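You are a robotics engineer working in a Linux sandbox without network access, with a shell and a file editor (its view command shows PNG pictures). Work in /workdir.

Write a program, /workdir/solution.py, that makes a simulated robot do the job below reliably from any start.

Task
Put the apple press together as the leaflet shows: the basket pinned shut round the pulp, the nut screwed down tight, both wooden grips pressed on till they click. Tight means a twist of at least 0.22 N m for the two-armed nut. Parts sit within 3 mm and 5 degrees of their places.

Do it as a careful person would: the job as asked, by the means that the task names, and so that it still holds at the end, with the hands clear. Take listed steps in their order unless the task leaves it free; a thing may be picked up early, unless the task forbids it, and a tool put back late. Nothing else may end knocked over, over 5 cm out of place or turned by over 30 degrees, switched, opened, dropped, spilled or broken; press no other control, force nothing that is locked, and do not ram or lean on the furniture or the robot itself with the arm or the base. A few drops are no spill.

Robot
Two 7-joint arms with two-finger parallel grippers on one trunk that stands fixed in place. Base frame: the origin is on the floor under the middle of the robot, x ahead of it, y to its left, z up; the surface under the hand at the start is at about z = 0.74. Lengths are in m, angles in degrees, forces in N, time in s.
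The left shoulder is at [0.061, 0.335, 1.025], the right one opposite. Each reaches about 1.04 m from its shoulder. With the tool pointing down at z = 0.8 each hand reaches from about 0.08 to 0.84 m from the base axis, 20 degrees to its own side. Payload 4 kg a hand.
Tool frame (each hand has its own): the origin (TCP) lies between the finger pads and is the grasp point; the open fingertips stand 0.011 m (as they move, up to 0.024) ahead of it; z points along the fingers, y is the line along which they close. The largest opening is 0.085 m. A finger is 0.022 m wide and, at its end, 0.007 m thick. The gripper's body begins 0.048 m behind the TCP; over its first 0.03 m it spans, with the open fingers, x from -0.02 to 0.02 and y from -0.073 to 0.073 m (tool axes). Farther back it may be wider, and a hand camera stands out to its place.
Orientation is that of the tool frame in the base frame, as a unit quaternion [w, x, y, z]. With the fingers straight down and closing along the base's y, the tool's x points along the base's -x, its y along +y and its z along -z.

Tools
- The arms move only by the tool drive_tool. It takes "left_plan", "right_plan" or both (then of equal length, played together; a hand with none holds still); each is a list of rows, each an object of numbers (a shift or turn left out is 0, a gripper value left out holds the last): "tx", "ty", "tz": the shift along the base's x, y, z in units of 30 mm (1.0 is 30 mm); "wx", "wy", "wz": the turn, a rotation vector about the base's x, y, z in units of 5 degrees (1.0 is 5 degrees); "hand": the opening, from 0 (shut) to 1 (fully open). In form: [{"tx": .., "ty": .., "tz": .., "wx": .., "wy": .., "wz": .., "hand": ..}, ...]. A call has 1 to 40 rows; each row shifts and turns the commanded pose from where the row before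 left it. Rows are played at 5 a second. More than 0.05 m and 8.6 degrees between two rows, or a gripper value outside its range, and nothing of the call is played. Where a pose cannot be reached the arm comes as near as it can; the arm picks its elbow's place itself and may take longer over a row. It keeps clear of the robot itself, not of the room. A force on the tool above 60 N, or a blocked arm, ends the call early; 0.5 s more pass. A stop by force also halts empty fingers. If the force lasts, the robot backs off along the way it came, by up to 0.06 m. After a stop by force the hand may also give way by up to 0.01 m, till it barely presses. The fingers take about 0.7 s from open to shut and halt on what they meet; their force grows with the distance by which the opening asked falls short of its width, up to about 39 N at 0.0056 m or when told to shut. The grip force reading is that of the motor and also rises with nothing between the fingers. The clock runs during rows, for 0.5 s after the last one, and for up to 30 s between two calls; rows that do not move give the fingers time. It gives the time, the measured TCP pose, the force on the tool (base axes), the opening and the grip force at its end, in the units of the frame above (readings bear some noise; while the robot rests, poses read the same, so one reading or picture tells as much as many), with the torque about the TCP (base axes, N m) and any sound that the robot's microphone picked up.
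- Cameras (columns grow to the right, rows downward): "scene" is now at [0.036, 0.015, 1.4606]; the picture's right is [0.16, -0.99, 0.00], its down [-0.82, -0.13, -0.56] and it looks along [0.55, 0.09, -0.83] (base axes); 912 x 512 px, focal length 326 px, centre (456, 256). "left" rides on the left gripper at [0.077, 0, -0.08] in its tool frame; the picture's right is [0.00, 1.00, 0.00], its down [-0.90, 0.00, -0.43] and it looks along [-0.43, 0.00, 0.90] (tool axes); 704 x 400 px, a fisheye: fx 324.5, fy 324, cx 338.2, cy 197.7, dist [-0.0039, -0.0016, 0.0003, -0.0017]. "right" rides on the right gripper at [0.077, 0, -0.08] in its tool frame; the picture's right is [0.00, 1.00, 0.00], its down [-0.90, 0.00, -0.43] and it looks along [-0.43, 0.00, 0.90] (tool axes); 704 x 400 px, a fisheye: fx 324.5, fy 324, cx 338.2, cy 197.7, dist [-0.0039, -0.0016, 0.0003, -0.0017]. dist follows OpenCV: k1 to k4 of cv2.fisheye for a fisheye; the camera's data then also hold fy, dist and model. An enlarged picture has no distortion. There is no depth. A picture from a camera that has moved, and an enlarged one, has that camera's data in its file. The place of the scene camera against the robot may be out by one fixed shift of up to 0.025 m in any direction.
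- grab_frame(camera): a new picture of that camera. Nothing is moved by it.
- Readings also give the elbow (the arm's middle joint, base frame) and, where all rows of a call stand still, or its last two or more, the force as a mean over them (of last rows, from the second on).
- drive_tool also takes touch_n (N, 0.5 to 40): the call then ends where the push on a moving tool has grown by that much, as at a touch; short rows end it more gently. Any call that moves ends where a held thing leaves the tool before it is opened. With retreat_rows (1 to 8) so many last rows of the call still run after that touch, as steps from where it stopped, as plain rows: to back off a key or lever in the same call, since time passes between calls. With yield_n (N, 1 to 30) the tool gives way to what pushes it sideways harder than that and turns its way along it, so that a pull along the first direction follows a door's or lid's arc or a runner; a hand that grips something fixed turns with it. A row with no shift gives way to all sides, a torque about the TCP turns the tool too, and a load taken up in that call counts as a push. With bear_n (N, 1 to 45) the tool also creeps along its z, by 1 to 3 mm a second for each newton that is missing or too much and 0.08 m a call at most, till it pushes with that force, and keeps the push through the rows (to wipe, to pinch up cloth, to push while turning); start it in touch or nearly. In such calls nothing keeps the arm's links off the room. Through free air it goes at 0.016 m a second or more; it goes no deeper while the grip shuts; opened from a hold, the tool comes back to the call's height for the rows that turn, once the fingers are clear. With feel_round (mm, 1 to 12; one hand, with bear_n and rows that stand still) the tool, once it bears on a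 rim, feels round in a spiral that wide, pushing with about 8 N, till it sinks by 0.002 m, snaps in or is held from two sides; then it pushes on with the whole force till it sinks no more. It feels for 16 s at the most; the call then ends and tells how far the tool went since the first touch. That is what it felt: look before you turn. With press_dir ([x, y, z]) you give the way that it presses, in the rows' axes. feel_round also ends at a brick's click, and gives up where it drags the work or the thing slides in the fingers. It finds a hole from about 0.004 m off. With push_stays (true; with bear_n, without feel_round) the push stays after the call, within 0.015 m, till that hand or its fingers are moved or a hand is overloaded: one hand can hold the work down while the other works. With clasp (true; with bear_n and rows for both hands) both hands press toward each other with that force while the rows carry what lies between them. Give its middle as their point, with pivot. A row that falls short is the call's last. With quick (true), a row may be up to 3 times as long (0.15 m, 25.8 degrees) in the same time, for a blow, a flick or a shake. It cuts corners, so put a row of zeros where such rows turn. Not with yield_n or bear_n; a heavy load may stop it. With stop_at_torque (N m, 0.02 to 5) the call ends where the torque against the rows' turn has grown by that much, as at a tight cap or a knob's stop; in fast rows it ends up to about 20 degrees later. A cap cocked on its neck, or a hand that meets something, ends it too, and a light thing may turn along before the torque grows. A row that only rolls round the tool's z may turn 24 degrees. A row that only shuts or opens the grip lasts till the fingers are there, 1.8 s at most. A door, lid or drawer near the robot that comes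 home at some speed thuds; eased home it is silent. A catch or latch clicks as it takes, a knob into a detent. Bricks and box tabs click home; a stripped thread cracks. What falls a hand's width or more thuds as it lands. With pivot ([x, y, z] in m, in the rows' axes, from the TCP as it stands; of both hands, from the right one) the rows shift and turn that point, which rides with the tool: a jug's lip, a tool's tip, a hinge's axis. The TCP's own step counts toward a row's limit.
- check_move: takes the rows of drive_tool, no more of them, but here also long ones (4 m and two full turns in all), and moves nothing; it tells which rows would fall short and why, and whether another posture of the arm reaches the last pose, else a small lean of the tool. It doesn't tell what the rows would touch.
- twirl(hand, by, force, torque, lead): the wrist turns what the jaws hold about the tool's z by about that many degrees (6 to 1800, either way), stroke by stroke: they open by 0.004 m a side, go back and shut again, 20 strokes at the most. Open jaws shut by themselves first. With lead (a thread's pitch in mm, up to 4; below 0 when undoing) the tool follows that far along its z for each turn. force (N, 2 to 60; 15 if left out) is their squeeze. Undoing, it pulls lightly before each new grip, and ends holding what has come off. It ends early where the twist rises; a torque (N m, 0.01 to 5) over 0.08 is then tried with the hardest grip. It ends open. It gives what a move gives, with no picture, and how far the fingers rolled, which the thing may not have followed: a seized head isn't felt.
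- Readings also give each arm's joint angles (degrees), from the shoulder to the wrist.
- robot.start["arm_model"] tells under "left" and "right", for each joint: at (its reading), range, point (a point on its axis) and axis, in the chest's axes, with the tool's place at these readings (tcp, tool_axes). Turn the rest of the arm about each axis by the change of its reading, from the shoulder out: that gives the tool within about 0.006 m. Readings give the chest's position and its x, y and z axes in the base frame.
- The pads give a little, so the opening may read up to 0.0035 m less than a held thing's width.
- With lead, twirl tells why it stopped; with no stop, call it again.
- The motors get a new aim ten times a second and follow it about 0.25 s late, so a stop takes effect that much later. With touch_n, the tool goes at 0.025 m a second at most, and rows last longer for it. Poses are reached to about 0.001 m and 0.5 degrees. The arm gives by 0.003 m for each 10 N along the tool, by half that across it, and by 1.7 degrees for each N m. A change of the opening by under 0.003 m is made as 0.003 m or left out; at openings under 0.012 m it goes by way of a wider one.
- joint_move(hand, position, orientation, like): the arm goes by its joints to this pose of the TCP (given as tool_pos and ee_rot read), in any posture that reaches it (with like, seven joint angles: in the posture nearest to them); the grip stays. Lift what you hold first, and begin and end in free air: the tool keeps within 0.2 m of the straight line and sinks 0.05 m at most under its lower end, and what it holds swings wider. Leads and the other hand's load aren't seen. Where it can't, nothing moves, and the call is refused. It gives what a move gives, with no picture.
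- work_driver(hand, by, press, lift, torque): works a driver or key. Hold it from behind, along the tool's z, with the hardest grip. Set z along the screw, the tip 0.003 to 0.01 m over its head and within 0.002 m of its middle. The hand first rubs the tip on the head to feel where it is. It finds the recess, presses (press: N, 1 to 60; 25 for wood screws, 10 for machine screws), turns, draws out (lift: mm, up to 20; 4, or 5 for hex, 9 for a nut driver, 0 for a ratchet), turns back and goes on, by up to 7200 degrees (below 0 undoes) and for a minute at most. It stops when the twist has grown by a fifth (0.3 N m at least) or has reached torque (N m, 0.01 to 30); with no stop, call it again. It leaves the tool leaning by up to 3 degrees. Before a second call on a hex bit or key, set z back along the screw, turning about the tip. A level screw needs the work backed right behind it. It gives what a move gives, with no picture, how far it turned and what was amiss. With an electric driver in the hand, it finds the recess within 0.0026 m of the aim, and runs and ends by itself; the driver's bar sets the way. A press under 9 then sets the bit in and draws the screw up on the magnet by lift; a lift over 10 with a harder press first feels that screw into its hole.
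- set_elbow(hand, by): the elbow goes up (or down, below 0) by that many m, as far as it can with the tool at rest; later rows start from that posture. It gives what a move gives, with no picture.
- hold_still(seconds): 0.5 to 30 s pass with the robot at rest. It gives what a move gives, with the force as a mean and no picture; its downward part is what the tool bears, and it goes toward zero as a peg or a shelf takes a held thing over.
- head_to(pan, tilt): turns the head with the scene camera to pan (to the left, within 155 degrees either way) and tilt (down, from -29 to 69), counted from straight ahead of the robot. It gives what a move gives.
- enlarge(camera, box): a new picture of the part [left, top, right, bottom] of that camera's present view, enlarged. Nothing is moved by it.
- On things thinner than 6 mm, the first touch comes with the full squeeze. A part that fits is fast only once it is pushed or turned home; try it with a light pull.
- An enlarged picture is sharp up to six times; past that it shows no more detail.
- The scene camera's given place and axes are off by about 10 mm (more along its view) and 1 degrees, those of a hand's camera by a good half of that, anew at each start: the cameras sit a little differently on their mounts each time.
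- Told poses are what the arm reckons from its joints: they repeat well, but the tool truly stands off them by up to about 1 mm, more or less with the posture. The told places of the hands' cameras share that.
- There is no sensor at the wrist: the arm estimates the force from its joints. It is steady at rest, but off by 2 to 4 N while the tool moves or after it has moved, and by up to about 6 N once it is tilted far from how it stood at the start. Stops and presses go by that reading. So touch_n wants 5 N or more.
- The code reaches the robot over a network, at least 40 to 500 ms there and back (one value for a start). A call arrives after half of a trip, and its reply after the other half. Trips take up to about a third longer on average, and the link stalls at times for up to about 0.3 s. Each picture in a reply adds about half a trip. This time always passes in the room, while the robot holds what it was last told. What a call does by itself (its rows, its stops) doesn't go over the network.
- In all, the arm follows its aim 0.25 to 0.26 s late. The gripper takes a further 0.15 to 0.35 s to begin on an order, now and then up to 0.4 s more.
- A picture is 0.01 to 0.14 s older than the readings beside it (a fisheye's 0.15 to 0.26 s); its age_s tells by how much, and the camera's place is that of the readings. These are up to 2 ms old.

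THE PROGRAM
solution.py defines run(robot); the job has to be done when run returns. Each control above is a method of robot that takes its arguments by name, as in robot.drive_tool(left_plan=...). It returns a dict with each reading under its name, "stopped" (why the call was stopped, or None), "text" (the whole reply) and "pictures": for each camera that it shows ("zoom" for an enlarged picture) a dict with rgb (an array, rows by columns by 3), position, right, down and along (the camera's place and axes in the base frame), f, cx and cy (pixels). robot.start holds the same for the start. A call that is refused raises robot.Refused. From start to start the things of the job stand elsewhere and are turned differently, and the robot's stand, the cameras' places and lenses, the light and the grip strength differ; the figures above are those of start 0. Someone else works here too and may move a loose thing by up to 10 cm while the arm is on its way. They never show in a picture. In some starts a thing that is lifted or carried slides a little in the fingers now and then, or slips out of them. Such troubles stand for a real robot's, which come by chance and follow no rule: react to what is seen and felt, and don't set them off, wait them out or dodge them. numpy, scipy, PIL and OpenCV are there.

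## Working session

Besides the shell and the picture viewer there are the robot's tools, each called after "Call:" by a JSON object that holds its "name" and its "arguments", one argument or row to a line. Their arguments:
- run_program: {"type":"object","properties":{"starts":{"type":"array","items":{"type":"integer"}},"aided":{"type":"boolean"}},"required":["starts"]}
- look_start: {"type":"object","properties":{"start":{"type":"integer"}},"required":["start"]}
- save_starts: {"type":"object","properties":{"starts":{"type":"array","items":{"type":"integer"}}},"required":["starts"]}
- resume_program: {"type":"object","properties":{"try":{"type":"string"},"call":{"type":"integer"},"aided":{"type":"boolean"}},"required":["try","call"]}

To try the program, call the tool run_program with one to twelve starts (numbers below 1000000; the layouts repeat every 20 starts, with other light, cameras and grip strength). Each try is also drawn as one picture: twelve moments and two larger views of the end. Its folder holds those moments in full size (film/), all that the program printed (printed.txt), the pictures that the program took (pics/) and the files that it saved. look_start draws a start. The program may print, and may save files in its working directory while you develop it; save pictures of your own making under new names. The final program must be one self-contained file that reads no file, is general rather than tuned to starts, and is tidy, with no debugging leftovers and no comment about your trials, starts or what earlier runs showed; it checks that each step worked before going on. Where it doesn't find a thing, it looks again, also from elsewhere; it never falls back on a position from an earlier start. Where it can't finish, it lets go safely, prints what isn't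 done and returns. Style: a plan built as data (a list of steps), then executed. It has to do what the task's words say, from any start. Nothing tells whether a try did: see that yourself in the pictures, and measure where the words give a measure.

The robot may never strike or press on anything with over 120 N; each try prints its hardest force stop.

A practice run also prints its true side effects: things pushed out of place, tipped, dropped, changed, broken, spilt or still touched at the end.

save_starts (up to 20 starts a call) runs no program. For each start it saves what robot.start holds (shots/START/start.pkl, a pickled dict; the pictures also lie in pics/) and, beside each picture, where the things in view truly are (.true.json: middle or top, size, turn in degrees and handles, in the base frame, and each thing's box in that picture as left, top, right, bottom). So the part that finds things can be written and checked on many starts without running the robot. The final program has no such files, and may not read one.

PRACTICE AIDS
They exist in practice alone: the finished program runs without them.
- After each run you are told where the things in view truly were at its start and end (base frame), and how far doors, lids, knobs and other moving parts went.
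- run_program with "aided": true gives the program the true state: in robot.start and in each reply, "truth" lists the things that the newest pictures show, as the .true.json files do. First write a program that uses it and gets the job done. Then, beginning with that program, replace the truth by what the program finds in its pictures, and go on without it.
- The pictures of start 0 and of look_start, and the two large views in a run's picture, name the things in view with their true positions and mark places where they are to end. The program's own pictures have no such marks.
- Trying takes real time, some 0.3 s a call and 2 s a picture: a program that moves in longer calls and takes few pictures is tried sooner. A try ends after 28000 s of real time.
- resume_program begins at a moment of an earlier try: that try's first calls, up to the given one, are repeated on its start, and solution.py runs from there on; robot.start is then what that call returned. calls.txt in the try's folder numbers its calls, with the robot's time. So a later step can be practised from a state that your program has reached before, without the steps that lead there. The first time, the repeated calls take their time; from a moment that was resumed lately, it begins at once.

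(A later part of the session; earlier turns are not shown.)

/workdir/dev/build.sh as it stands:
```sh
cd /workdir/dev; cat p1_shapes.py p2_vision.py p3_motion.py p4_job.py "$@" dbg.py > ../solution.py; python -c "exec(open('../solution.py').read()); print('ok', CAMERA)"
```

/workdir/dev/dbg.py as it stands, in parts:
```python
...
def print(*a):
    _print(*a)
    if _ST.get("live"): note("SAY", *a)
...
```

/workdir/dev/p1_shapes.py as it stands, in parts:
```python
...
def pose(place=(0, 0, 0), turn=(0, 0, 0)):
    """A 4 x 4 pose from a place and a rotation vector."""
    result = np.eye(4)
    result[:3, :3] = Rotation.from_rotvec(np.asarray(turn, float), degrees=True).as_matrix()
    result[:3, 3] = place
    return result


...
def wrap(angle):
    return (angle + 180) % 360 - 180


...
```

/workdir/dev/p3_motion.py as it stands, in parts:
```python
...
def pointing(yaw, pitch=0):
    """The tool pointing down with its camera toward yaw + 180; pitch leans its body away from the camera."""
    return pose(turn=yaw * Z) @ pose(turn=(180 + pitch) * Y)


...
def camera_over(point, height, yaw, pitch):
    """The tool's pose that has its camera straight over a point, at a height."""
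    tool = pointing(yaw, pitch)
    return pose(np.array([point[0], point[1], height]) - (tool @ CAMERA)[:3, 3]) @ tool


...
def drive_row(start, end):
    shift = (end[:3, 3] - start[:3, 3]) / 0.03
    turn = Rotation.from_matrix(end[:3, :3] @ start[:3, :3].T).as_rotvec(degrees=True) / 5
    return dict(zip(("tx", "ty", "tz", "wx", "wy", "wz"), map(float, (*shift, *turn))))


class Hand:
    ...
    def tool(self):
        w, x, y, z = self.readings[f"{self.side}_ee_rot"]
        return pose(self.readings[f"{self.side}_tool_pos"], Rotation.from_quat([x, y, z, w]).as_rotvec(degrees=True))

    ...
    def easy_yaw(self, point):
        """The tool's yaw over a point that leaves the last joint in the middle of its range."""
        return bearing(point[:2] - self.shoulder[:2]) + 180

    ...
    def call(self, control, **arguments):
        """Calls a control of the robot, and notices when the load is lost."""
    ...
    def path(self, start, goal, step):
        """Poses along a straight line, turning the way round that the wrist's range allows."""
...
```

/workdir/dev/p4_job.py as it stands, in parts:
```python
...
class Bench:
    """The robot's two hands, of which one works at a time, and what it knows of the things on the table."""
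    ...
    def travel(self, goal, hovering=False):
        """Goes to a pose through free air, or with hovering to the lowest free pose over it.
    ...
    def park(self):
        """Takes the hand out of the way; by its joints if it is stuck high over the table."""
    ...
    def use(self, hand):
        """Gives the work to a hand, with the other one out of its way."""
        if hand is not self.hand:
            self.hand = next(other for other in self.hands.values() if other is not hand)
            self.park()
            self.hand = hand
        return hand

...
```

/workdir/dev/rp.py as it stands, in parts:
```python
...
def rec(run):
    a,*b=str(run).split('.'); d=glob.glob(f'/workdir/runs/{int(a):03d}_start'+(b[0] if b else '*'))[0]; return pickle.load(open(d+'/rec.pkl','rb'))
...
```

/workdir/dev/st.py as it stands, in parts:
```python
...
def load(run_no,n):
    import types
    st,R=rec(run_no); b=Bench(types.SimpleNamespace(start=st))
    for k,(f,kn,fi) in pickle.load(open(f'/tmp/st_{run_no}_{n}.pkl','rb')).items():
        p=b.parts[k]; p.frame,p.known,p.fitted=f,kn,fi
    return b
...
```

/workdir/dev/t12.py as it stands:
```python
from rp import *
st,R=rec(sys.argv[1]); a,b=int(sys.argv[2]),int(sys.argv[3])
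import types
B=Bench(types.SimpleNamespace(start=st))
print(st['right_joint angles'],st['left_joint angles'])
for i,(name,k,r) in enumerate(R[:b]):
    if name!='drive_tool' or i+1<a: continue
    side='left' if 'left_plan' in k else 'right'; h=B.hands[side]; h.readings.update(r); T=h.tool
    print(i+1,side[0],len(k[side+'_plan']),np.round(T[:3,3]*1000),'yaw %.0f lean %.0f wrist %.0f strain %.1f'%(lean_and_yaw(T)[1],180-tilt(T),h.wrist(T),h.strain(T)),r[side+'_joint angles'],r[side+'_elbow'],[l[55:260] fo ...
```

View /tmp/a.png

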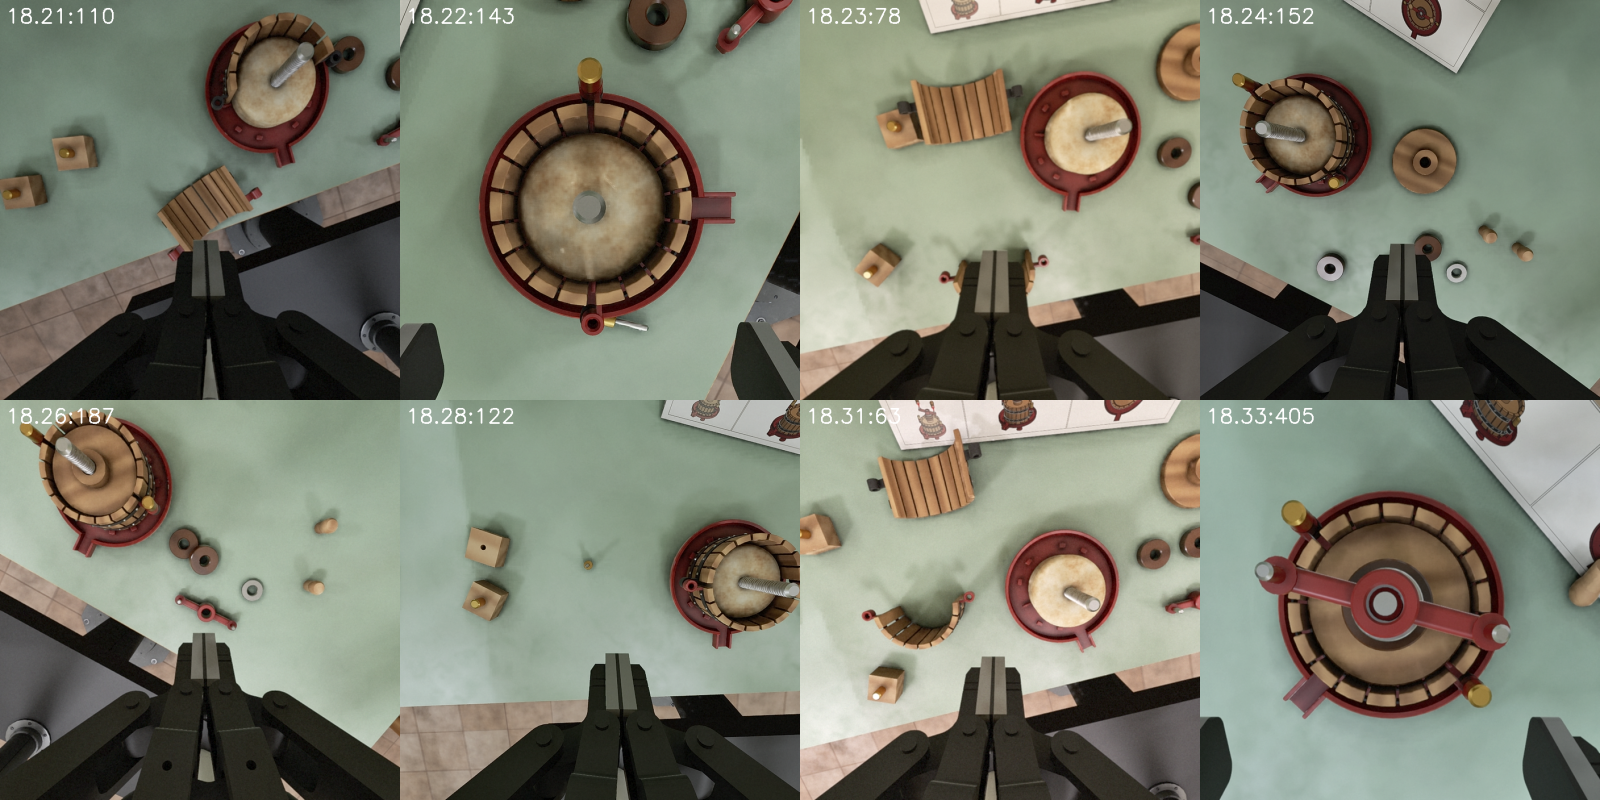

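```bash
cd /workdir/dev; python t12.py 18.24 140 172 | cut -c1-260; python t12.py 18.29 185 203 | cut -c1-260; python - <<'E'
from rp import *
st,R=rec('18.24'); m=st['arm_model']
for s in ('left','right'):
    print(s,{k:v for k,v in m[s].items() if k!='joints'} if isinstance(m[s],dict) else '')
    for j in (m[s]['joints'] if isinstance(m[s],dict) else m[s]): print('  ',j)
E
```

```text
[-30.3, 21.7, -71.9, 87.0, 20.6, 86.1, 138.2] [9.3, 19.8, -29.4, 73.3, 9.6, 89.3, 142.6]
141 l 20 [ 330.  601. 1099.] yaw -150 lean 0 wrist -15 strain 0.0 [76.4, -26.5, 93.5, 87.9, 26.7, 90.3, -11.8] [0.029, 0.51, 1.404] []
142 r 1 [ 329. -481. 1100.] yaw 160 lean 0 wrist 9 strain 0.0 [-103.3, 21.5, -99.1, 95.8, 21.3, 87.6, -16.9] [0.013, -0.4708, 1.4193] []
143 r 20 [ 587. -144.  842.] yaw -109 lean 25 wrist 51 strain 0.0 [-29.5, 65.3, -73.8, 94.3, 57.8, 49.3, 17.6] [0.385, -0.5259, 1.2061] []
145 r 3 [ 590. -138.  824.] yaw -108 lean 25 wrist 52 strain 0.0 [-28.2, 66.8, -72.2, 93.9, 59.1, 48.0, 18.1] [0.3939, -0.5199, 1.1959] []
146 r 12 [ 597. -118.  780.] yaw -107 lean 25 wrist 51 strain 0.1 [-24.4, 70.8, -68.4, 92.5, 63.1, 44.5, 16.3] [0.4159, -0.502, 1.1691] []
147 r 1 [ 597. -118.  780.] yaw -107 lean 25 wrist 51 strain 0.1 [-24.4, 70.8, -68.4, 92.4, 63.0, 44.5, 16.4] [0.4159, -0.502, 1.1691] []
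149 r 6 [ 597. -118.  795.] yaw -107 lean 25 wrist 51 strain 0.0 [-24.7, 69.6, -69.5, 92.3, 61.6, 45.7, 16.9] [0.4119, -0.5019, 1.1771] []
150 r 15 [575. -49. 983.] yaw -103 lean 25 wrist 48 strain 0.0 [-17.9, 56.7, -82.2, 79.4, 47.5, 65.9, 20.4] [0.3879, -0.4481, 1.2609] []
151 r 13 [ 528.  -69. 1083.] yaw -150 lean 14 wrist 0 strain 0.0 [-7.5, 34.9, -68.4, 74.3, 38.4, 78.6, -27.0] [0.292, -0.3699, 1.3731] []
154 r 18 [ 329. -481. 1100.] yaw 160 lean 0 wrist 8 strain 0.0 [-102.6, 21.9, -98.6, 95.5, 21.3, 88.1, -17.5] [0.015, -0.4738, 1.418] []
155 l 1 [ 329.  601. 1100.] yaw -150 lean 0 wrist -15 strain 0.0 [76.3, -26.4, 93.5, 87.9, 26.6, 90.3, -11.8] [0.029, 0.509, 1.4042] []
156 l 28 [591. -42. 843.] yaw 80 lean 25 wrist -65 strain 0.1 [173.5, -75.2, 100.1, 69.5, 55.6, 66.9, 43.3] [0.464, 0.3631, 1.1381] []
158 l 3 [589. -50. 825.] yaw 80 lean 25 wrist -64 strain 0.1 [174.5, -76.3, 101.4, 69.7, 56.7, 65.4, 42.0] [0.4669, 0.3558, 1.1301] []
159 l 13 [589. -62. 796.] yaw 81 lean 25 wrist -62 strain 0.1 [175.3, -82.8, 95.5, 69.6, 66.0, 67.2, 38.3] [0.476, 0.352, 1.084] ['n: row 8 (row 8: joint 1 at its end (1 is at the shoulder); short by 0.006 m and 0.0 degrees)']
160 l 6 [593. -32. 859.] yaw 81 lean 25 wrist -65 strain 0.1 [172.1, -77.8, 92.2, 69.6, 61.9, 72.6, 39.7] [0.468, 0.3742, 1.12] []
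161 l 28 [ 331.  599. 1100.] yaw -150 lean 0 wrist -14 strain 0.0 [78.7, -36.2, 81.8, 87.4, 36.3, 97.4, -23.7] [0.0231, 0.5711, 1.3679] []
162 r 17 [ 535. -102. 1083.] yaw -154 lean 14 wrist 0 strain 0.0 [-12.3, 34.1, -69.7, 76.0, 38.4, 78.4, -27.7] [0.284, -0.389, 1.377] []
165 r 17 [ 331. -481. 1100.] yaw 160 lean 0 wrist 8 strain 0.0 [-102.6, 20.8, -97.4, 95.4, 20.5, 87.5, -16.2] [0.0158, -0.467, 1.4198] []
166 l 1 [ 331.  599. 1100.] yaw -150 lean 0 wrist -14 strain 0.0 [78.8, -36.2, 81.8, 87.4, 36.3, 97.4, -23.7] [0.0231, 0.5711, 1.3679] []
167 l 29 [574. -43. 842.] yaw 106 lean 25 wrist -37 strain 0.0 [171.0, -69.3, 103.6, 86.1, 66.9, 53.8, 1.9] [0.4489, 0.3779, 1.1792] []
169 l 3 [576. -52. 825.] yaw 107 lean 25 wrist -36 strain 0.0 [172.3, -70.5, 105.4, 86.1, 68.8, 51.7, -0.1] [0.4531, 0.37, 1.1708] []
170 l 13 [583. -71. 780.] yaw 107 lean 25 wrist -35 strain 0.1 [175.2, -75.8, 106.9, 83.9, 74.8, 50.2, -2.1] [0.4661, 0.3501, 1.134] []
171 l 1 [583. -71. 780.] yaw 107 lean 25 wrist -35 strain 0.1 [175.2, -75.8, 106.9, 83.9, 74.8, 50.2, -2.1] [0.4661, 0.3501, 1.134] []
[-8.4, 17.5, -44.8, 82.6, 12.3, 84.8, 143.9] [-1.2, 11.2, -27.9, 82.0, 5.2, 88.0, 153.6]
186 l 4 [446. 232. 815.] yaw -96 lean 2 wrist 99 strain 0.2 [17.2, 31.6, 6.5, 114.2, -9.2, 34.8, -87.6] [0.273, 0.27, 1.3828] []
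187 l 12 [445. 231. 765.] yaw -96 lean 2 wrist 99 strain 0.4 [16.3, 38.0, 5.0, 116.0, -11.1, 26.6, -86.0] [0.3099, 0.262, 1.3562] []
188 l 1 [445. 231. 765.] yaw -96 lean 2 wrist 99 strain 0.4 [16.4, 37.9, 5.1, 116.0, -11.2, 26.7, -86.4] [0.3099, 0.262, 1.3562] []
190 l 6 [445. 230. 780.] yaw -96 lean 2 wrist 99 strain 0.3 [17.0, 35.9, 5.8, 115.6, -10.9, 29.1, -86.8] [0.298, 0.2629, 1.3651] []
191 l 15 [505. 300. 788.] yaw 180 lean 1 wrist 5 strain 0.0 [-6.0, 39.2, -14.4, 107.1, 16.6, 34.1, -18.8] [0.3228, 0.363, 1.352] []
192 l 11 [505. 300. 766.] yaw 180 lean 1 wrist 5 strain 0.1 [-5.1, 41.8, -13.1, 107.6, 17.4, 31.0, -19.5] [0.338, 0.3599, 1.3391] []
193 l 1 [505. 300. 766.] yaw 180 lean 1 wrist 5 strain 0.1 [-5.1, 41.8, -13.1, 107.6, 17.4, 31.0, -19.5] [0.338, 0.3599, 1.3391] []
194 l 5 [504. 300. 805.] yaw 180 lean 1 wrist 5 strain 0.0 [-6.4, 37.2, -15.0, 106.4, 15.5, 36.8, -17.9] [0.311, 0.3641, 1.361] []
195 l 15 [ 464.  305. 1084.] yaw 176 lean 14 wrist -0 strain 0.0 [-16.2, 3.9, -20.8, 97.4, 1.7, 65.1, -0.5] [0.084, 0.3431, 1.4451] []
200 l 14 [ 330.  600. 1099.] yaw -150 lean 0 wrist -14 strain 0.0 [-41.4, 9.2, 4.7, 86.6, -0.9, 84.0, 16.0] [0.1071, 0.3789, 1.44] []
201 r 1 [ 330. -480. 1100.] yaw 160 lean 0 wrist 8 strain 0.0 [-104.1, 18.7, -96.7, 95.6, 18.7, 86.7, -14.3] [0.016, -0.4519, 1.4251] []
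202 r 31 [424. 281. 900.] yaw -180 lean 58 wrist -59 strain 0.9 [-88.8, -62.1, -150.8, 63.6, 40.5, 52.9, -103.0] [0.0348, 0.043, 1.219] ['an: row 26 (row 26: the arm would meet the other arm; short by 0.02 m and 2.0 degrees)']
203 r 1 [425. 281. 900.] yaw 180 lean 58 wrist -59 strain 0.9 [-88.8, -62.0, -150.8, 63.8, 40.5, 52.8, -103.1] [0.0349, 0.0431, 1.22] []
left {'at': [9.3, 19.79, -29.4, 73.34, 9.57, 89.28, 142.62], 'range': [[-175.0, 175.0], [-126.0, 126.0], [-175.0, 175.0], [2.0, 145.0], [-175.0, 175.0], [-117.0, 117.0], [-175.0, 175.0]], 'point': [[0.06, 0.33, -0.1284], [0.0609, 0.3353, 0.0], [0.1322, 0.3301, 0.198], [0.1987, 0.3136, 0.397], [0.3605, 0.1821, 0.3954], [0.4446, 0.1177, 0.394], [0.4445, 0.1176, 0.2266]], 'axis': [[0.0, 0.0, -1.0], [0.1616, 0.9869, 0.0], [0.3341, -0.0547, 0.941], [0.5966, 0.7852, -0.1662], [0.7949, -0.6066, -0.0128], [0.6067, 0.795, 0.0], [-0.0002, 0.0001, -1.0]], 'slides': [False, False, False, False, False, False, False], 'tcp': [0.4445, 0.1176, 0.0845], 'tool_axes': [[-1.0, -0.0005, 0.0002], [-0.0005, 1.0, 0.0001], [-0.0002, 0.0001, -1.0]]}Traceback (most recent call last):
  File "<stdin>", line 5, in <module>
KeyError: 'joints'
```

```bash
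cd /workdir/dev; cat > t17.py <<'E'
from rp import *
# shoulder posture statistics over all recent runs
for d in sorted(glob.glob('/workdir/runs/01[78]_*')):
    st,R=pickle.load(open(d+'/rec.pkl','rb')); out=[]
    for s in ('left','right'):
        J=np.array([r[s+'_joint angles'] for n,k,r in R if s+'_joint angles' in r and n=='drive_tool'])
        fl=np.flatnonzero(np.diff(J[:,1]<0))
        out.append('%s start j2 %.0f j3 %.0f; min j2 %.0f flips %d  |j1|max %.0f |j3|max %.0f |j5|max %.0f |j7|max %.0f'%(s[0],*st[s+'_joint angles'][1:3],J[:,1].min(),len(fl),*abs(J[:,[0,2,4,6]]).max(0)))
    print(d[-11:],' || '.join(out))
E
python t17.py
cat > e4.py <<'E'

def run(robot):
    b = Bench(robot); L, R = b.hands["left"], b.hands["right"]
    def show(tag, h): print(tag, h.side, np.round(h.tool[:3, 3] * 1000), h.readings[h.side + "_joint angles"], h.readings[h.side + "_elbow"])
    b.use(L); show("start", L); show("start", R)
    r = L.call("set_elbow", hand="left", by=-0.06); show("elbow", L)
    for rep in range(2):
        for spot in ((.5, .1), (.35, .25), (.45, .3), (.36, .52), (.62, .5)):
            b.travel(camera_over(spot, 1.18, L.easy_yaw(spot), 14)); show("over", L)
        b.travel(pose((.45, .3, .9)) @ pointing(150)); show("low", L)
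        b.park(); show("park", L)
    def check(h, goals):
        P = [h.tool]
        for g in goals: P += h.path(P[-1], g, .2)[1:]
        rows = [drive_row(*p) for p in pairwise(P)]
        r = robot.check_move(**{h.side + "_plan": rows[:40]}); print(len(rows), {k: v for k, v in r.items() if k not in ("truth",)})
    check(L, [pose((.45, .3, .9)) @ pointing(150)])
    check(R, [pose((.424, .3, .88)) @ pointing(180, 58)])
    check(R, [pose((.2, .15, .9)) @ pointing(-20, 37)])
    j = L.readings["left_joint angles"]; x, y, z, w = map(float, Rotation.from_matrix(L.tool[:3, :3]).as_quat())
    for like in ([wrap(j[0] + 180), -j[1], wrap(j[2] + 180), *j[3:]], j):
        try:
            r = L.call("joint_move", hand="left", position=L.tool[:3, 3].tolist(), orientation=[w, x, y, z], like=like); show("jm", L); print(r["time_s"], r["text"][:300])
        except Trouble as e: print(e)
E
sh build.sh e4.py
```

```text
/017_start1 l start j2 12 j3 -41; min j2 -20 flips 2  |j1|max 37 |j3|max 41 |j5|max 44 |j7|max 152 || r start j2 30 j3 -69; min j2 -82 flips 2  |j1|max 155 |j3|max 145 |j5|max 82 |j7|max 154
017_start14 l start j2 16 j3 -43; min j2 1 flips 0  |j1|max 40 |j3|max 43 |j5|max 32 |j7|max 147 || r start j2 27 j3 -60; min j2 0 flips 0  |j1|max 103 |j3|max 98 |j5|max 73 |j7|max 129
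017_start15 l start j2 18 j3 -29; min j2 1 flips 0  |j1|max 64 |j3|max 70 |j5|max 36 |j7|max 145 || r start j2 32 j3 -67; min j2 -2 flips 5  |j1|max 101 |j3|max 100 |j5|max 61 |j7|max 120
017_start16 l start j2 24 j3 -38; min j2 0 flips 0  |j1|max 78 |j3|max 71 |j5|max 43 |j7|max 153 || r start j2 20 j3 -32; min j2 -1 flips 1  |j1|max 100 |j3|max 115 |j5|max 78 |j7|max 130
017_start17 l start j2 33 j3 -70; min j2 -5 flips 2  |j1|max 78 |j3|max 70 |j5|max 44 |j7|max 139 || r start j2 19 j3 -58; min j2 -4 flips 7  |j1|max 103 |j3|max 96 |j5|max 59 |j7|max 118
017_start18 l start j2 22 j3 -30; min j2 -20 flips 2  |j1|max 51 |j3|max 70 |j5|max 48 |j7|max 157 || r start j2 35 j3 -81; min j2 -68 flips 2  |j1|max 166 |j3|max 142 |j5|max 64 |j7|max 163
017_start19 l start j2 19 j3 -28; min j2 0 flips 0  |j1|max 47 |j3|max 42 |j5|max 39 |j7|max 152 || r start j2 17 j3 -46; min j2 -1 flips 4  |j1|max 105 |j3|max 95 |j5|max 56 |j7|max 115
/017_start2 l start j2 15 j3 -33; min j2 1 flips 0  |j1|max 32 |j3|max 33 |j5|max 28 |j7|max 148 || r start j2 30 j3 -56; min j2 -2 flips 4  |j1|max 104 |j3|max 102 |j5|max 64 |j7|max 120
/017_start3 l start j2 30 j3 -42; min j2 -20 flips 2  |j1|max 68 |j3|max 61 |j5|max 40 |j7|max 144 || r start j2 26 j3 -58; min j2 -56 flips 4  |j1|max 160 |j3|max 153 |j5|max 71 |j7|max 140
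/017_start4 l start j2 14 j3 -35; min j2 0 flips 0  |j1|max 61 |j3|max 54 |j5|max 34 |j7|max 149 || r start j2 15 j3 -47; min j2 -5 flips 3  |j1|max 107 |j3|max 112 |j5|max 54 |j7|max 113
/017_start5 l start j2 17 j3 -38; min j2 0 flips 0  |j1|max 78 |j3|max 69 |j5|max 44 |j7|max 145 || r start j2 33 j3 -74; min j2 -68 flips 2  |j1|max 162 |j3|max 150 |j5|max 73 |j7|max 152
/017_start7 l start j2 19 j3 -27; min j2 -2 flips 2  |j1|max 49 |j3|max 67 |j5|max 46 |j7|max 144 || r start j2 19 j3 -75; min j2 -15 flips 4  |j1|max 107 |j3|max 100 |j5|max 62 |j7|max 120
018_start20 l start j2 20 j3 -37; min j2 -8 flips 4  |j1|max 76 |j3|max 68 |j5|max 44 |j7|max 142 || r start j2 18 j3 -44; min j2 -76 flips 8  |j1|max 135 |j3|max 130 |j5|max 72 |j7|max 112
018_start21 l start j2 20 j3 -49; min j2 -20 flips 4  |j1|max 33 |j3|max 49 |j5|max 48 |j7|max 154 || r start j2 18 j3 -64; min j2 -63 flips 2  |j1|max 139 |j3|max 170 |j5|max 61 |j7|max 120
018_start22 l start j2 19 j3 -27; min j2 -15 flips 4  |j1|max 34 |j3|max 30 |j5|max 23 |j7|max 144 || r start j2 22 j3 -72; min j2 -0 flips 1  |j1|max 103 |j3|max 103 |j5|max 62 |j7|max 122
018_start23 l start j2 14 j3 -21; min j2 -22 flips 8  |j1|max 59 |j3|max 81 |j5|max 42 |j7|max 151 || r start j2 17 j3 -47; min j2 -38 flips 2  |j1|max 137 |j3|max 94 |j5|max 53 |j7|max 112
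018_start24 l start j2 20 j3 -29; min j2 -84 flips 1  |j1|max 176 |j3|max 107 |j5|max 84 |j7|max 143 || r start j2 22 j3 -72; min j2 1 flips 0  |j1|max 103 |j3|max 99 |j5|max 63 |j7|max 119
018_start25 l start j2 32 j3 -48; min j2 1 flips 0  |j1|max 37 |j3|max 48 |j5|max 24 |j7|max 141 || r start j2 33 j3 -64; min j2 0 flips 0  |j1|max 103 |j3|max 97 |j5|max 59 |j7|max 118
018_start26 l start j2 19 j3 -34; min j2 -9 flips 2  |j1|max 42 |j3|max 34 |j5|max 28 |j7|max 143 || r start j2 34 j3 -86; min j2 1 flips 0  |j1|max 106 |j3|max 103 |j5|max 71 |j7|max 124
018_start28 l start j2 16 j3 -27; min j2 -41 flips 11  |j1|max 168 |j3|max 114 |j5|max 45 |j7|max 147 || r start j2 34 j3 -80; min j2 -26 flips 10  |j1|max 143 |j3|max 137 |j5|max 62 |j7|max 121
018_start29 l start j2 11 j3 -28; min j2 -9 flips 4  |j1|max 41 |j3|max 36 |j5|max 31 |j7|max 154 || r start j2 18 j3 -45; min j2 -78 flips 9  |j1|max 147 |j3|max 151 |j5|max 55 |j7|max 120
018_start30 l start j2 17 j3 -28; min j2 -14 flips 2  |j1|max 89 |j3|max 93 |j5|max 88 |j7|max 146 || r start j2 32 j3 -77; min j2 0 flips 0  |j1|max 101 |j3|max 116 |j5|max 125 |j7|max 175
018_start31 l start j2 28 j3 -47; min j2 -20 flips 14  |j1|max 32 |j3|max 48 |j5|max 20 |j7|max 146 || r start j2 33 j3 -64; min j2 -0 flips 1  |j1|max 112 |j3|max 134 |j5|max 62 |j7|max 121
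018_start33 l start j2 18 j3 -28; min j2 0 flips 0  |j1|max 93 |j3|max 70 |j5|max 97 |j7|max 152 || r start j2 18 j3 -61; min j2 -9 flips 5  |j1|max 106 |j3|max 101 |j5|max 64 |j7|max 121
ok [[ 0.   -0.9  -0.43  0.08]
 [ 1.    0.    0.    0.  ]
 [ 0.   -0.43  0.9  -0.08]
 [ 0.    0.    0.    1.  ]]
```

Call:
{"name": "run_program", "arguments": {
  "starts": [24],
  "aided": true
}}

```text
start 24: the program ran to its end; ended at 77 s after 21 calls; force stops 0; side effects: none; picture: runs/019_start24/film.png
truly, at the start (base frame, m): iron press pan middle [0.517, 0.098, 0.83], turned -109.0 degrees; basket half with black eyes middle [0.655, 0.327, 0.783], turned -76.0 degrees; basket half with red eyes middle [0.474, 0.347, 0.783], turned 98.0 degrees; pressing disc middle [0.599, -0.111, 0.756], turned -85.0 degrees; thick steel washer middle [0.44, -0.236, 0.744], turned -82.0 degrees; brass-headed pin middle [0.35, 0.441, 0.771], turned -117.0 degrees; dark spacer block middle [0.334, -0.027, 0.747], turned -86.0 degrees; brass-headed pin middle [0.502, 0.508, 0.771], turned -120.0 degrees; dark spacer block middle [0.456, -0.162, 0.747], turned -67.0 degrees; two-armed nut middle [0.369, -0.157, 0.76], turned -109.0 degrees; wooden grip middle [0.534, -0.236, 0.761], turned -101.0 degrees; wooden grip middle [0.537, -0.308, 0.761], turned -97.0 degrees
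truly, at the end (base frame, m): iron press pan middle [0.517, 0.098, 0.83], turned -109.0 degrees; basket half with black eyes middle [0.655, 0.327, 0.783], turned -76.0 degrees; basket half with red eyes middle [0.474, 0.347, 0.783], turned 98.0 degrees; pressing disc middle [0.599, -0.111, 0.756], turned -85.0 degrees; thick steel washer middle [0.44, -0.236, 0.744], turned -82.0 degrees; brass-headed pin middle [0.35, 0.441, 0.771], turned -117.0 degrees; dark spacer block middle [0.334, -0.027, 0.747], turned -86.0 degrees; brass-headed pin middle [0.502, 0.508, 0.771], turned -120.0 degrees; dark spacer block middle [0.456, -0.162, 0.747], turned -67.0 degrees; two-armed nut middle [0.369, -0.157, 0.76], turned -109.0 degrees; wooden grip middle [0.534, -0.236, 0.761], turned -101.0 degrees; wooden grip middle [0.537, -0.308, 0.761], turned -97.0 degrees; pin holder middle [0.35, 0.441, 0.758], turned -117.0 degrees; pin holder middle [0.502, 0.508, 0.758], turned -120.0 degrees
68.  484. 1083.] [-32.8, 22.2, -24.1, 75.6, 10.6, 70.5, -7.5] [0.188, 0.42, 1.415]
low left [450. 300. 900.] [-21.3, 25.9, -35.1, 108.6, 19.0, 51.2, 6.8] [0.226, 0.402, 1.4051]
park left [ 330.  600. 1099.] [-56.3, 9.8, -13.3, 86.1, 2.0, 84.1, 12.9] [0.094, 0.392, 1.4401]
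over left [ 451.  127. 1084.] [-13.1, 12.9, -50.1, 91.5, 12.6, 66.6, -10.7] [0.145, 0.3581, 1.436]
over left [ 296.  265. 1084.] [-29.1, -22.7, -24.4, 115.9, -15.3, 72.3, 24.8] [-0.0871, 0.255, 1.4122]
over left [ 396.  306. 1084.] [-34.2, -6.7, -32.5, 106.3, -5.7, 65.7, 8.1] [0.0129, 0.306, 1.4421]
over left [ 313.  490. 1084.] [-50.2, -11.8, -13.6, 111.0, -3.8, 66.5, 5.8] [0.0001, 0.2659, 1.4359]
over left [ 566.  484. 1083.] [-33.9, 21.8, -25.2, 76.5, 10.7, 69.8, -7.8] [0.1841, 0.4209, 1.4171]
low left [450. 300. 900.] [-21.9, 26.3, -36.0, 108.6, 19.5, 51.4, 6.4] [0.2269, 0.4039, 1.404]
park left [ 331.  601. 1100.] [-60.1, 10.5, -18.2, 85.5, 3.2, 84.4, 11.7] [0.092, 0.3971, 1.4391]
8 {'stopped': None, 'text': 'every row is in reach', 'every row is in reach': '', 'pictures': {}}
10 {'stopped': None, 'text': 'right hand would fall short: row 10 (row 10: the arm would meet the other arm; short by 0.01 m and 1.0 degrees; no clear posture reaches the last pose from here; it does with the tool turned by [8.0, 0.0, 13.0] degrees about the base axes)', 'right hand would fall short': 'row 10 (row 10: the arm would meet the other arm; short by 0.01 m and 1.0 degrees; no clear posture reaches the last pose from here; it does with the tool turned by [8.0, 0.0, 13.0] degrees about the base axes)', 'pictures': {}}
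28 {'stopped': None, 'text': 'every row is in reach', 'every row is in reach': '', 'pictures': {}}
jm left [ 331.  601. 1100.] [109.7, -9.8, 153.8, 86.9, 4.0, 84.2, 14.1] [0.1, 0.3892, 1.4398]
68.4 time_s: 68.4
left_tool_pos: [0.3309, 0.6007, 1.0997]
left_ee_rot: [0.001, 0.966, 0.259, 0.002]
left_ft_force: [-0.4, -0.2, 0.3]
left_moment: [0.1, -0.02, 0.01]
left_grip_width: 0.085
left_grasp_force: 0.2
left_joint angles: [109.7, -9.8, 153.8, 86.9, 4.0, 84.2, 14.1]
left_elbow: [0.1, 0.3892, 1.4398
jm left [ 330.  601. 1100.] [-58.9, 10.3, -16.5, 85.6, 2.6, 84.4, 12.5] [0.093, 0.3959, 1.4391]
77.0 time_s: 77.0
left_tool_pos: [0.3305, 0.6007, 1.0996]
left_ee_rot: [0.001, 0.966, 0.258, 0.002]
left_ft_force: [1.3, -0.1, 0.6]
left_moment: [-0.13, 0.18, -0.06]
left_grip_width: 0.085
left_grasp_force: 0.1
left_joint angles: [-58.9, 10.3, -16.5, 85.6, 2.6, 84.4, 12.5]
left_elbow: [0.093, 0.3959, 1.4
```

```bash
cd /workdir/dev && ls && wc -l p*.py && cat p1_shapes.py
```

```text
aid.py
base0.py
build.sh
chaos.py
d0L.npy
d0R.npy
dbg.py
e1.py
e2.py
e3.py
e4.py
ends.py
geo.py
lg.sh
lg2.sh
lib.py
meas.py
off.py
old
p1_shapes.py
p2_vision.py
p3_motion.py
p4_job.py
rp.py
sheet.py
st.py
t.py
t1.py
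t10.py
t11.py
t12.py
t13.py
t14.py
t15.py
t16.py
t17.py
t2.py
t3.py
t4.py
t5.py
t6.py
t7.py
t8.py
t9.py
tr.py
  240 p1_shapes.py
  220 p2_vision.py
  204 p3_motion.py
  631 p4_job.py
 1295 total
"""Puts the apple press together as its leaflet shows.

Every part is known by its shape and colours. The hand cameras find the parts by these models, on
the table, in the fingers and on the press. PLAN, at the end of the file, lists the leaflet's steps.
Lengths are in m and angles in degrees, unless a name or a comment says otherwise.
"""
from copy import copy
from dataclasses import dataclass
from functools import cache
from itertools import pairwise

import cv2
import numpy as np
from scipy.spatial import cKDTree
from scipy.spatial.transform import Rotation

MM = 0.001
TABLE = 0.74
X, Y, Z = np.eye(3)


# ---------------------------------------------------------------------------------------- poses

def pose(place=(0, 0, 0), turn=(0, 0, 0)):
    """A 4 x 4 pose from a place and a rotation vector."""
    result = np.eye(4)
    result[:3, :3] = Rotation.from_rotvec(np.asarray(turn, float), degrees=True).as_matrix()
    result[:3, 3] = place
    return result


def at(x, y, z, yaw=0):
    """A level pose, in mm."""
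    return pose(np.array([x, y, z]) * MM, yaw * Z)


def raised(frame, by):
    return pose(by * Z) @ frame


def levelled(frame, height):
    return raised(frame, height - frame[2, 3])


def inverse(frame):
    return np.linalg.inv(frame)


def carry(frame, points):
    """Points given in a frame, as seen from outside it."""
    return np.asarray(points) @ frame[:3, :3].T + frame[:3, 3]


def unit(vectors):
    return vectors / np.maximum(np.linalg.norm(vectors, axis=-1, keepdims=True), 1e-12)


def wrap(angle):
    return (angle + 180) % 360 - 180


def bearing(vector):
    return np.degrees(np.arctan2(vector[1], vector[0]))


def toward(angle):
    return np.array([np.cos(np.radians(angle)), np.sin(np.radians(angle)), 0])


def angle_between(a, b):
    return np.degrees(np.arccos(np.clip(unit(a) @ unit(b), -1, 1)))


def swing(a, b):
    """The rotation vector that takes direction a to direction b by the shortest way."""
    return unit(np.cross(a, b)) * angle_between(a, b)


def tilt(frame):
    return angle_between(frame[:3, 2], Z)


def apart(a, b):
    """The distance between two poses, seen from above."""
    return np.linalg.norm(a[:2, 3] - b[:2, 3])


# --------------------------------------------------------------------------------------- shapes

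@dataclass
class Piece:
    """A closed solid: a cross-section (second axis of grid) swept along a path (first axis)."""
    grid: np.ndarray
    colour: str
    traced: bool = True


def capped(grid):
    """Closes both ends of an open sweep."""
    first, last = (np.broadcast_to(end.mean(0), end.shape)[None] for end in (grid[0], grid[-1]))
    return np.concatenate([first, grid, last])


def lathe(colour, profile, at=(0, 0), arc=None, traced=True):
    """A solid of revolution; profile lists (radius, height) in mm, outward and then upward."""
    radius, height = np.array(profile, float).T
    start, end = arc or (0, 360)
    count = int(np.ceil((end - start) / 360 * (8 * np.sqrt(radius.max()) if traced else 20)))
    angles = np.radians(np.linspace(start, end, count + 1))[:, None]
    grid = np.stack([at[0] + radius * np.cos(angles), at[1] + radius * np.sin(angles),
                     height + 0 * angles], -1) * MM
    return Piece(capped(grid) if arc else grid[:-1], colour, traced)


def block(colour, xs, ys, zs, traced=True):
    """A box between the given bounds, in mm."""
    (x0, x1), (y0, y1), (z0, z1) = sorted(xs), sorted(ys), sorted(zs)
    grid = [[(x0, y, z0), (x1, y, z0), (x1, y, z1), (x0, y, z1)] for y in (y0, y1)]
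    return Piece(capped(np.array(grid, float) * MM), colour, traced)


def cover(quads, spacing):
    """Points all over some faces."""
    points = []
    for a, b, c, d in quads:
        s, t = (np.linspace(0, 1, 2 + int(np.linalg.norm(side) / spacing))[:, None] for side in (b - a, d - a))
        points += [(1 - k) * (a + s * (b - a)) + k * (d + s * (c - d)) for k in t]
    points = np.concatenate(points)
    return points[np.unique(np.round(points / spacing), axis=0, return_index=True)[1]]


class Shape:
    """The faces of some pieces, points on those faces, and points along the edges between them."""

    def __init__(self, *pieces, spacing=2 * MM):
        quads, colours, edges = [], [], []
        for piece in pieces:
            a = piece.grid
            b, d = np.roll(a, -1, 0), np.roll(a, -1, 1)
            corners = np.stack([a, b, np.roll(b, -1, 1), d], 2)
            area = np.cross(corners[:, :, 2] - a, d - b)
            real = np.linalg.norm(area, axis=2) > 1e-10
            normal = unit(area)
            quads.append(corners[real])
            colours += [piece.colour] * real.sum()
            for end, axis in ((b, 1), (d, 0)) if piece.traced else ():
                keep = real & np.roll(real, 1, axis) & (np.linalg.norm(end - a, axis=2) > 1e-6)
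                for p, q, n, m in zip(a[keep], end[keep], normal[keep], np.roll(normal, 1, axis)[keep]):
                    count = max(1, round(np.linalg.norm(q - p) / spacing)) if n @ m < 0.9999 else 0
                    edges += [(p + (q - p) * (i + 0.5) / count, unit(q - p), n, m, piece.colour)
                              for i in range(count)]
        self.quads, self.colours = np.concatenate(quads), np.array(colours)
        self.normals = unit(np.cross(self.quads[:, 2] - self.quads[:, 0], self.quads[:, 3] - self.quads[:, 1]))
        self.points, self.tangents, self.left, self.right, self.edge_colours = (
            np.array([edge[i] for edge in edges]) for i in range(5))
        self.corners, self.cloud = self.quads.reshape(-1, 3), cover(self.quads, 2 * spacing)
        self.middle = (self.corners.min(0) + self.corners.max(0)) / 2
        self.radius = np.linalg.norm(self.cloud - self.middle, axis=1).max()

    def facing(self, eye):
        return ((eye - self.quads[:, 0]) * self.normals).sum(1) > 0

    def hides(self, eye, points):
        """Which points lie behind this shape, seen from eye (all in the shape's frame)."""
        front = self.facing(eye)
        quads, normals = self.quads[front] - eye, self.normals[front]
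        rays = (points - eye).astype(np.float32)
        hit = rays @ normals.T < (quads[:, 0] * normals).sum(1) - 0.3 * MM
        for i in range(4):
            hit &= rays @ np.cross(quads[:, i], quads[:, (i + 1) % 4]).T.astype(np.float32) <= 0
        return hit.any(1)


def basket_half(eye_colour, low, high):
    eye = [(3.75, low), (8, low), (8, high), (5.3, high), (3.75, high - 1.3)]
    return Shape(
        *(lathe("wood", [(56.5, 0), (64, 0), (64, 85), (56.5, 85)], arc=(a - 8.8, a + 8.8))
          for a in range(-80, 81, 20)),
        *(lathe("black", [(64, z), (65.7, z), (65.7, z + 13), (64, z + 13)], arc=(-88, 88), traced=False)
          for z in (14, 58)),
        *(lathe(eye_colour, eye, at=(0, y)) for y in (-80, 80)),
        spacing=3 * MM)


def ring(colour, radius, height, bevel):
    return Shape(lathe(colour, [
        (9, 1.5), (10.5, 0), (radius - bevel, 0), (radius, bevel), (radius, height - bevel),
        (radius - bevel, height), (10.5, height), (9, height - 1.5)]))


# The press's x axis points along the spout, a basket half's to its middle stave, the nut's along an arm.
PAN = Shape(
    lathe("red", [(87, 30), (92, 30), (92, 42.2), (87, 42.8)], arc=(6, 354)),
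    lathe("red", [(0, 24), (88, 24), (88, 30), (0, 30)], traced=False),
    block("red", (88, 118), (-9, 9), (26, 30), traced=False),
    *(block("red", (91, 118.5), (side * 9, side * 12.5), (26, 40)) for side in (-1, 1)),
    lathe("pulp", [(0, 30), (54, 30), (54, 85), (49, 90), (0, 90)], traced=False),
    lathe("steel", [(0, 90), (7.8, 90), (7.8, 177), (0, 177)], traced=False),
    lathe("steel", [(0, 177), (8, 177), (8, 178), (5.5, 181.5), (0, 181.5)]),
    spacing=3 * MM)
SPOUT = Shape(block("red", (95, 118.5), (-12.5, 12.5), (26, 40)))
BLACK_HALF = basket_half("black", 45, 58.4)
RED_HALF = basket_half("red", 59.3, 73)
PIN = Shape(
    lathe("steel", [(0, 0), (1.5, 0), (3, 3), (3, 32), (0, 32)]),
    lathe("brass", [(0, 32), (7.5, 32), (7.5, 52), (5.5, 54), (0, 54)]), spacing=1 * MM)
HOLDER = Shape(block("wood", (-25, 25), (-25, 25), (0, 36)))
DISC = Shape(lathe("wood", [(9.2, 0), (54, 0), (54.3, 11.5), (53.5, 13), (20, 13), (20, 32), (9.2, 32)]))
SPACER = ring("brown", 25, 15, 1)
WASHER = ring("steel", 19, 8, 0.4)
NUT = Shape(
    lathe("red", [(8.3, 0), (15.5, 0), (15.5, 24), (9.4, 24), (8.3, 22.8)]),
    *(block("red", (side * 15, side * 45), (-5.8, 5.8), (9, 17)) for side in (-1, 1)),
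    *(lathe("red", [(0, 10), (9, 10), (9, 19), (0, 19)], at=(x, 0)) for x in (-53, 53)),
    *(lathe("steel", [(0, 19), (4, 19), (4, 38), (2.7, 40), (0, 40)], at=(x, 0)) for x in (-53, 53)))
GRIP = Shape(lathe("wood", [(4.3, 0), (10, 0), (10, 20), (12, 25), (12, 37), (9, 42), (0, 42), (0, 21), (4.3, 21)]),
             spacing=1.5 * MM)
LEAFLET = Shape(Piece(capped(np.array(
    [[(-96, y, 0), (-94, y, 0), (40, y, 265), (38, y, 265)] for y in (-210, 210)]) * MM), "paper"), spacing=10 * MM)


def fingertip(opening):
    """How far the fingertips stand ahead of the TCP: they swing on a link as they open."""
    return np.sqrt(0.0575 ** 2 - (opening / 2 - 0.0058) ** 2) - 0.0332


@cache
def hand_shape(opening, whole=True):
    """The fingers and the palm in the tool frame, at an opening in mm; with whole, also the wrist and camera."""
    gap, tip = opening / 2, fingertip(opening * MM) / MM
    boxes = [((-20, 20), (-40, 40), (-80, -48))]
    for side in (-1, 1):
        boxes += [((-11.5, 11.5), (side * gap, side * (gap + 8)), (tip - 20, tip)),
                  ((-13, 13), (side * gap, side * (gap + 15)), (tip - 38, tip - 18)),
                  ((-19, 19), (side * gap, side * (gap + 33)), (tip - 62, tip - 38)),
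                  ((-19, 19), (side * 20, side * (62 + 0.28 * gap)), (-80, tip - 62))]
    if whole:
        boxes += [((-40, 40), (-45, 45), (-140, -78)), ((-55, 55), (-55, 55), (-330, -140)),
                  ((40, 97), (-20, 20), (-115, -82)), ((40, 100), (-62, 62), (-190, -125))]
    return Shape(*(block("black", *box, traced=False) for box in boxes), spacing=4 * MM)
```

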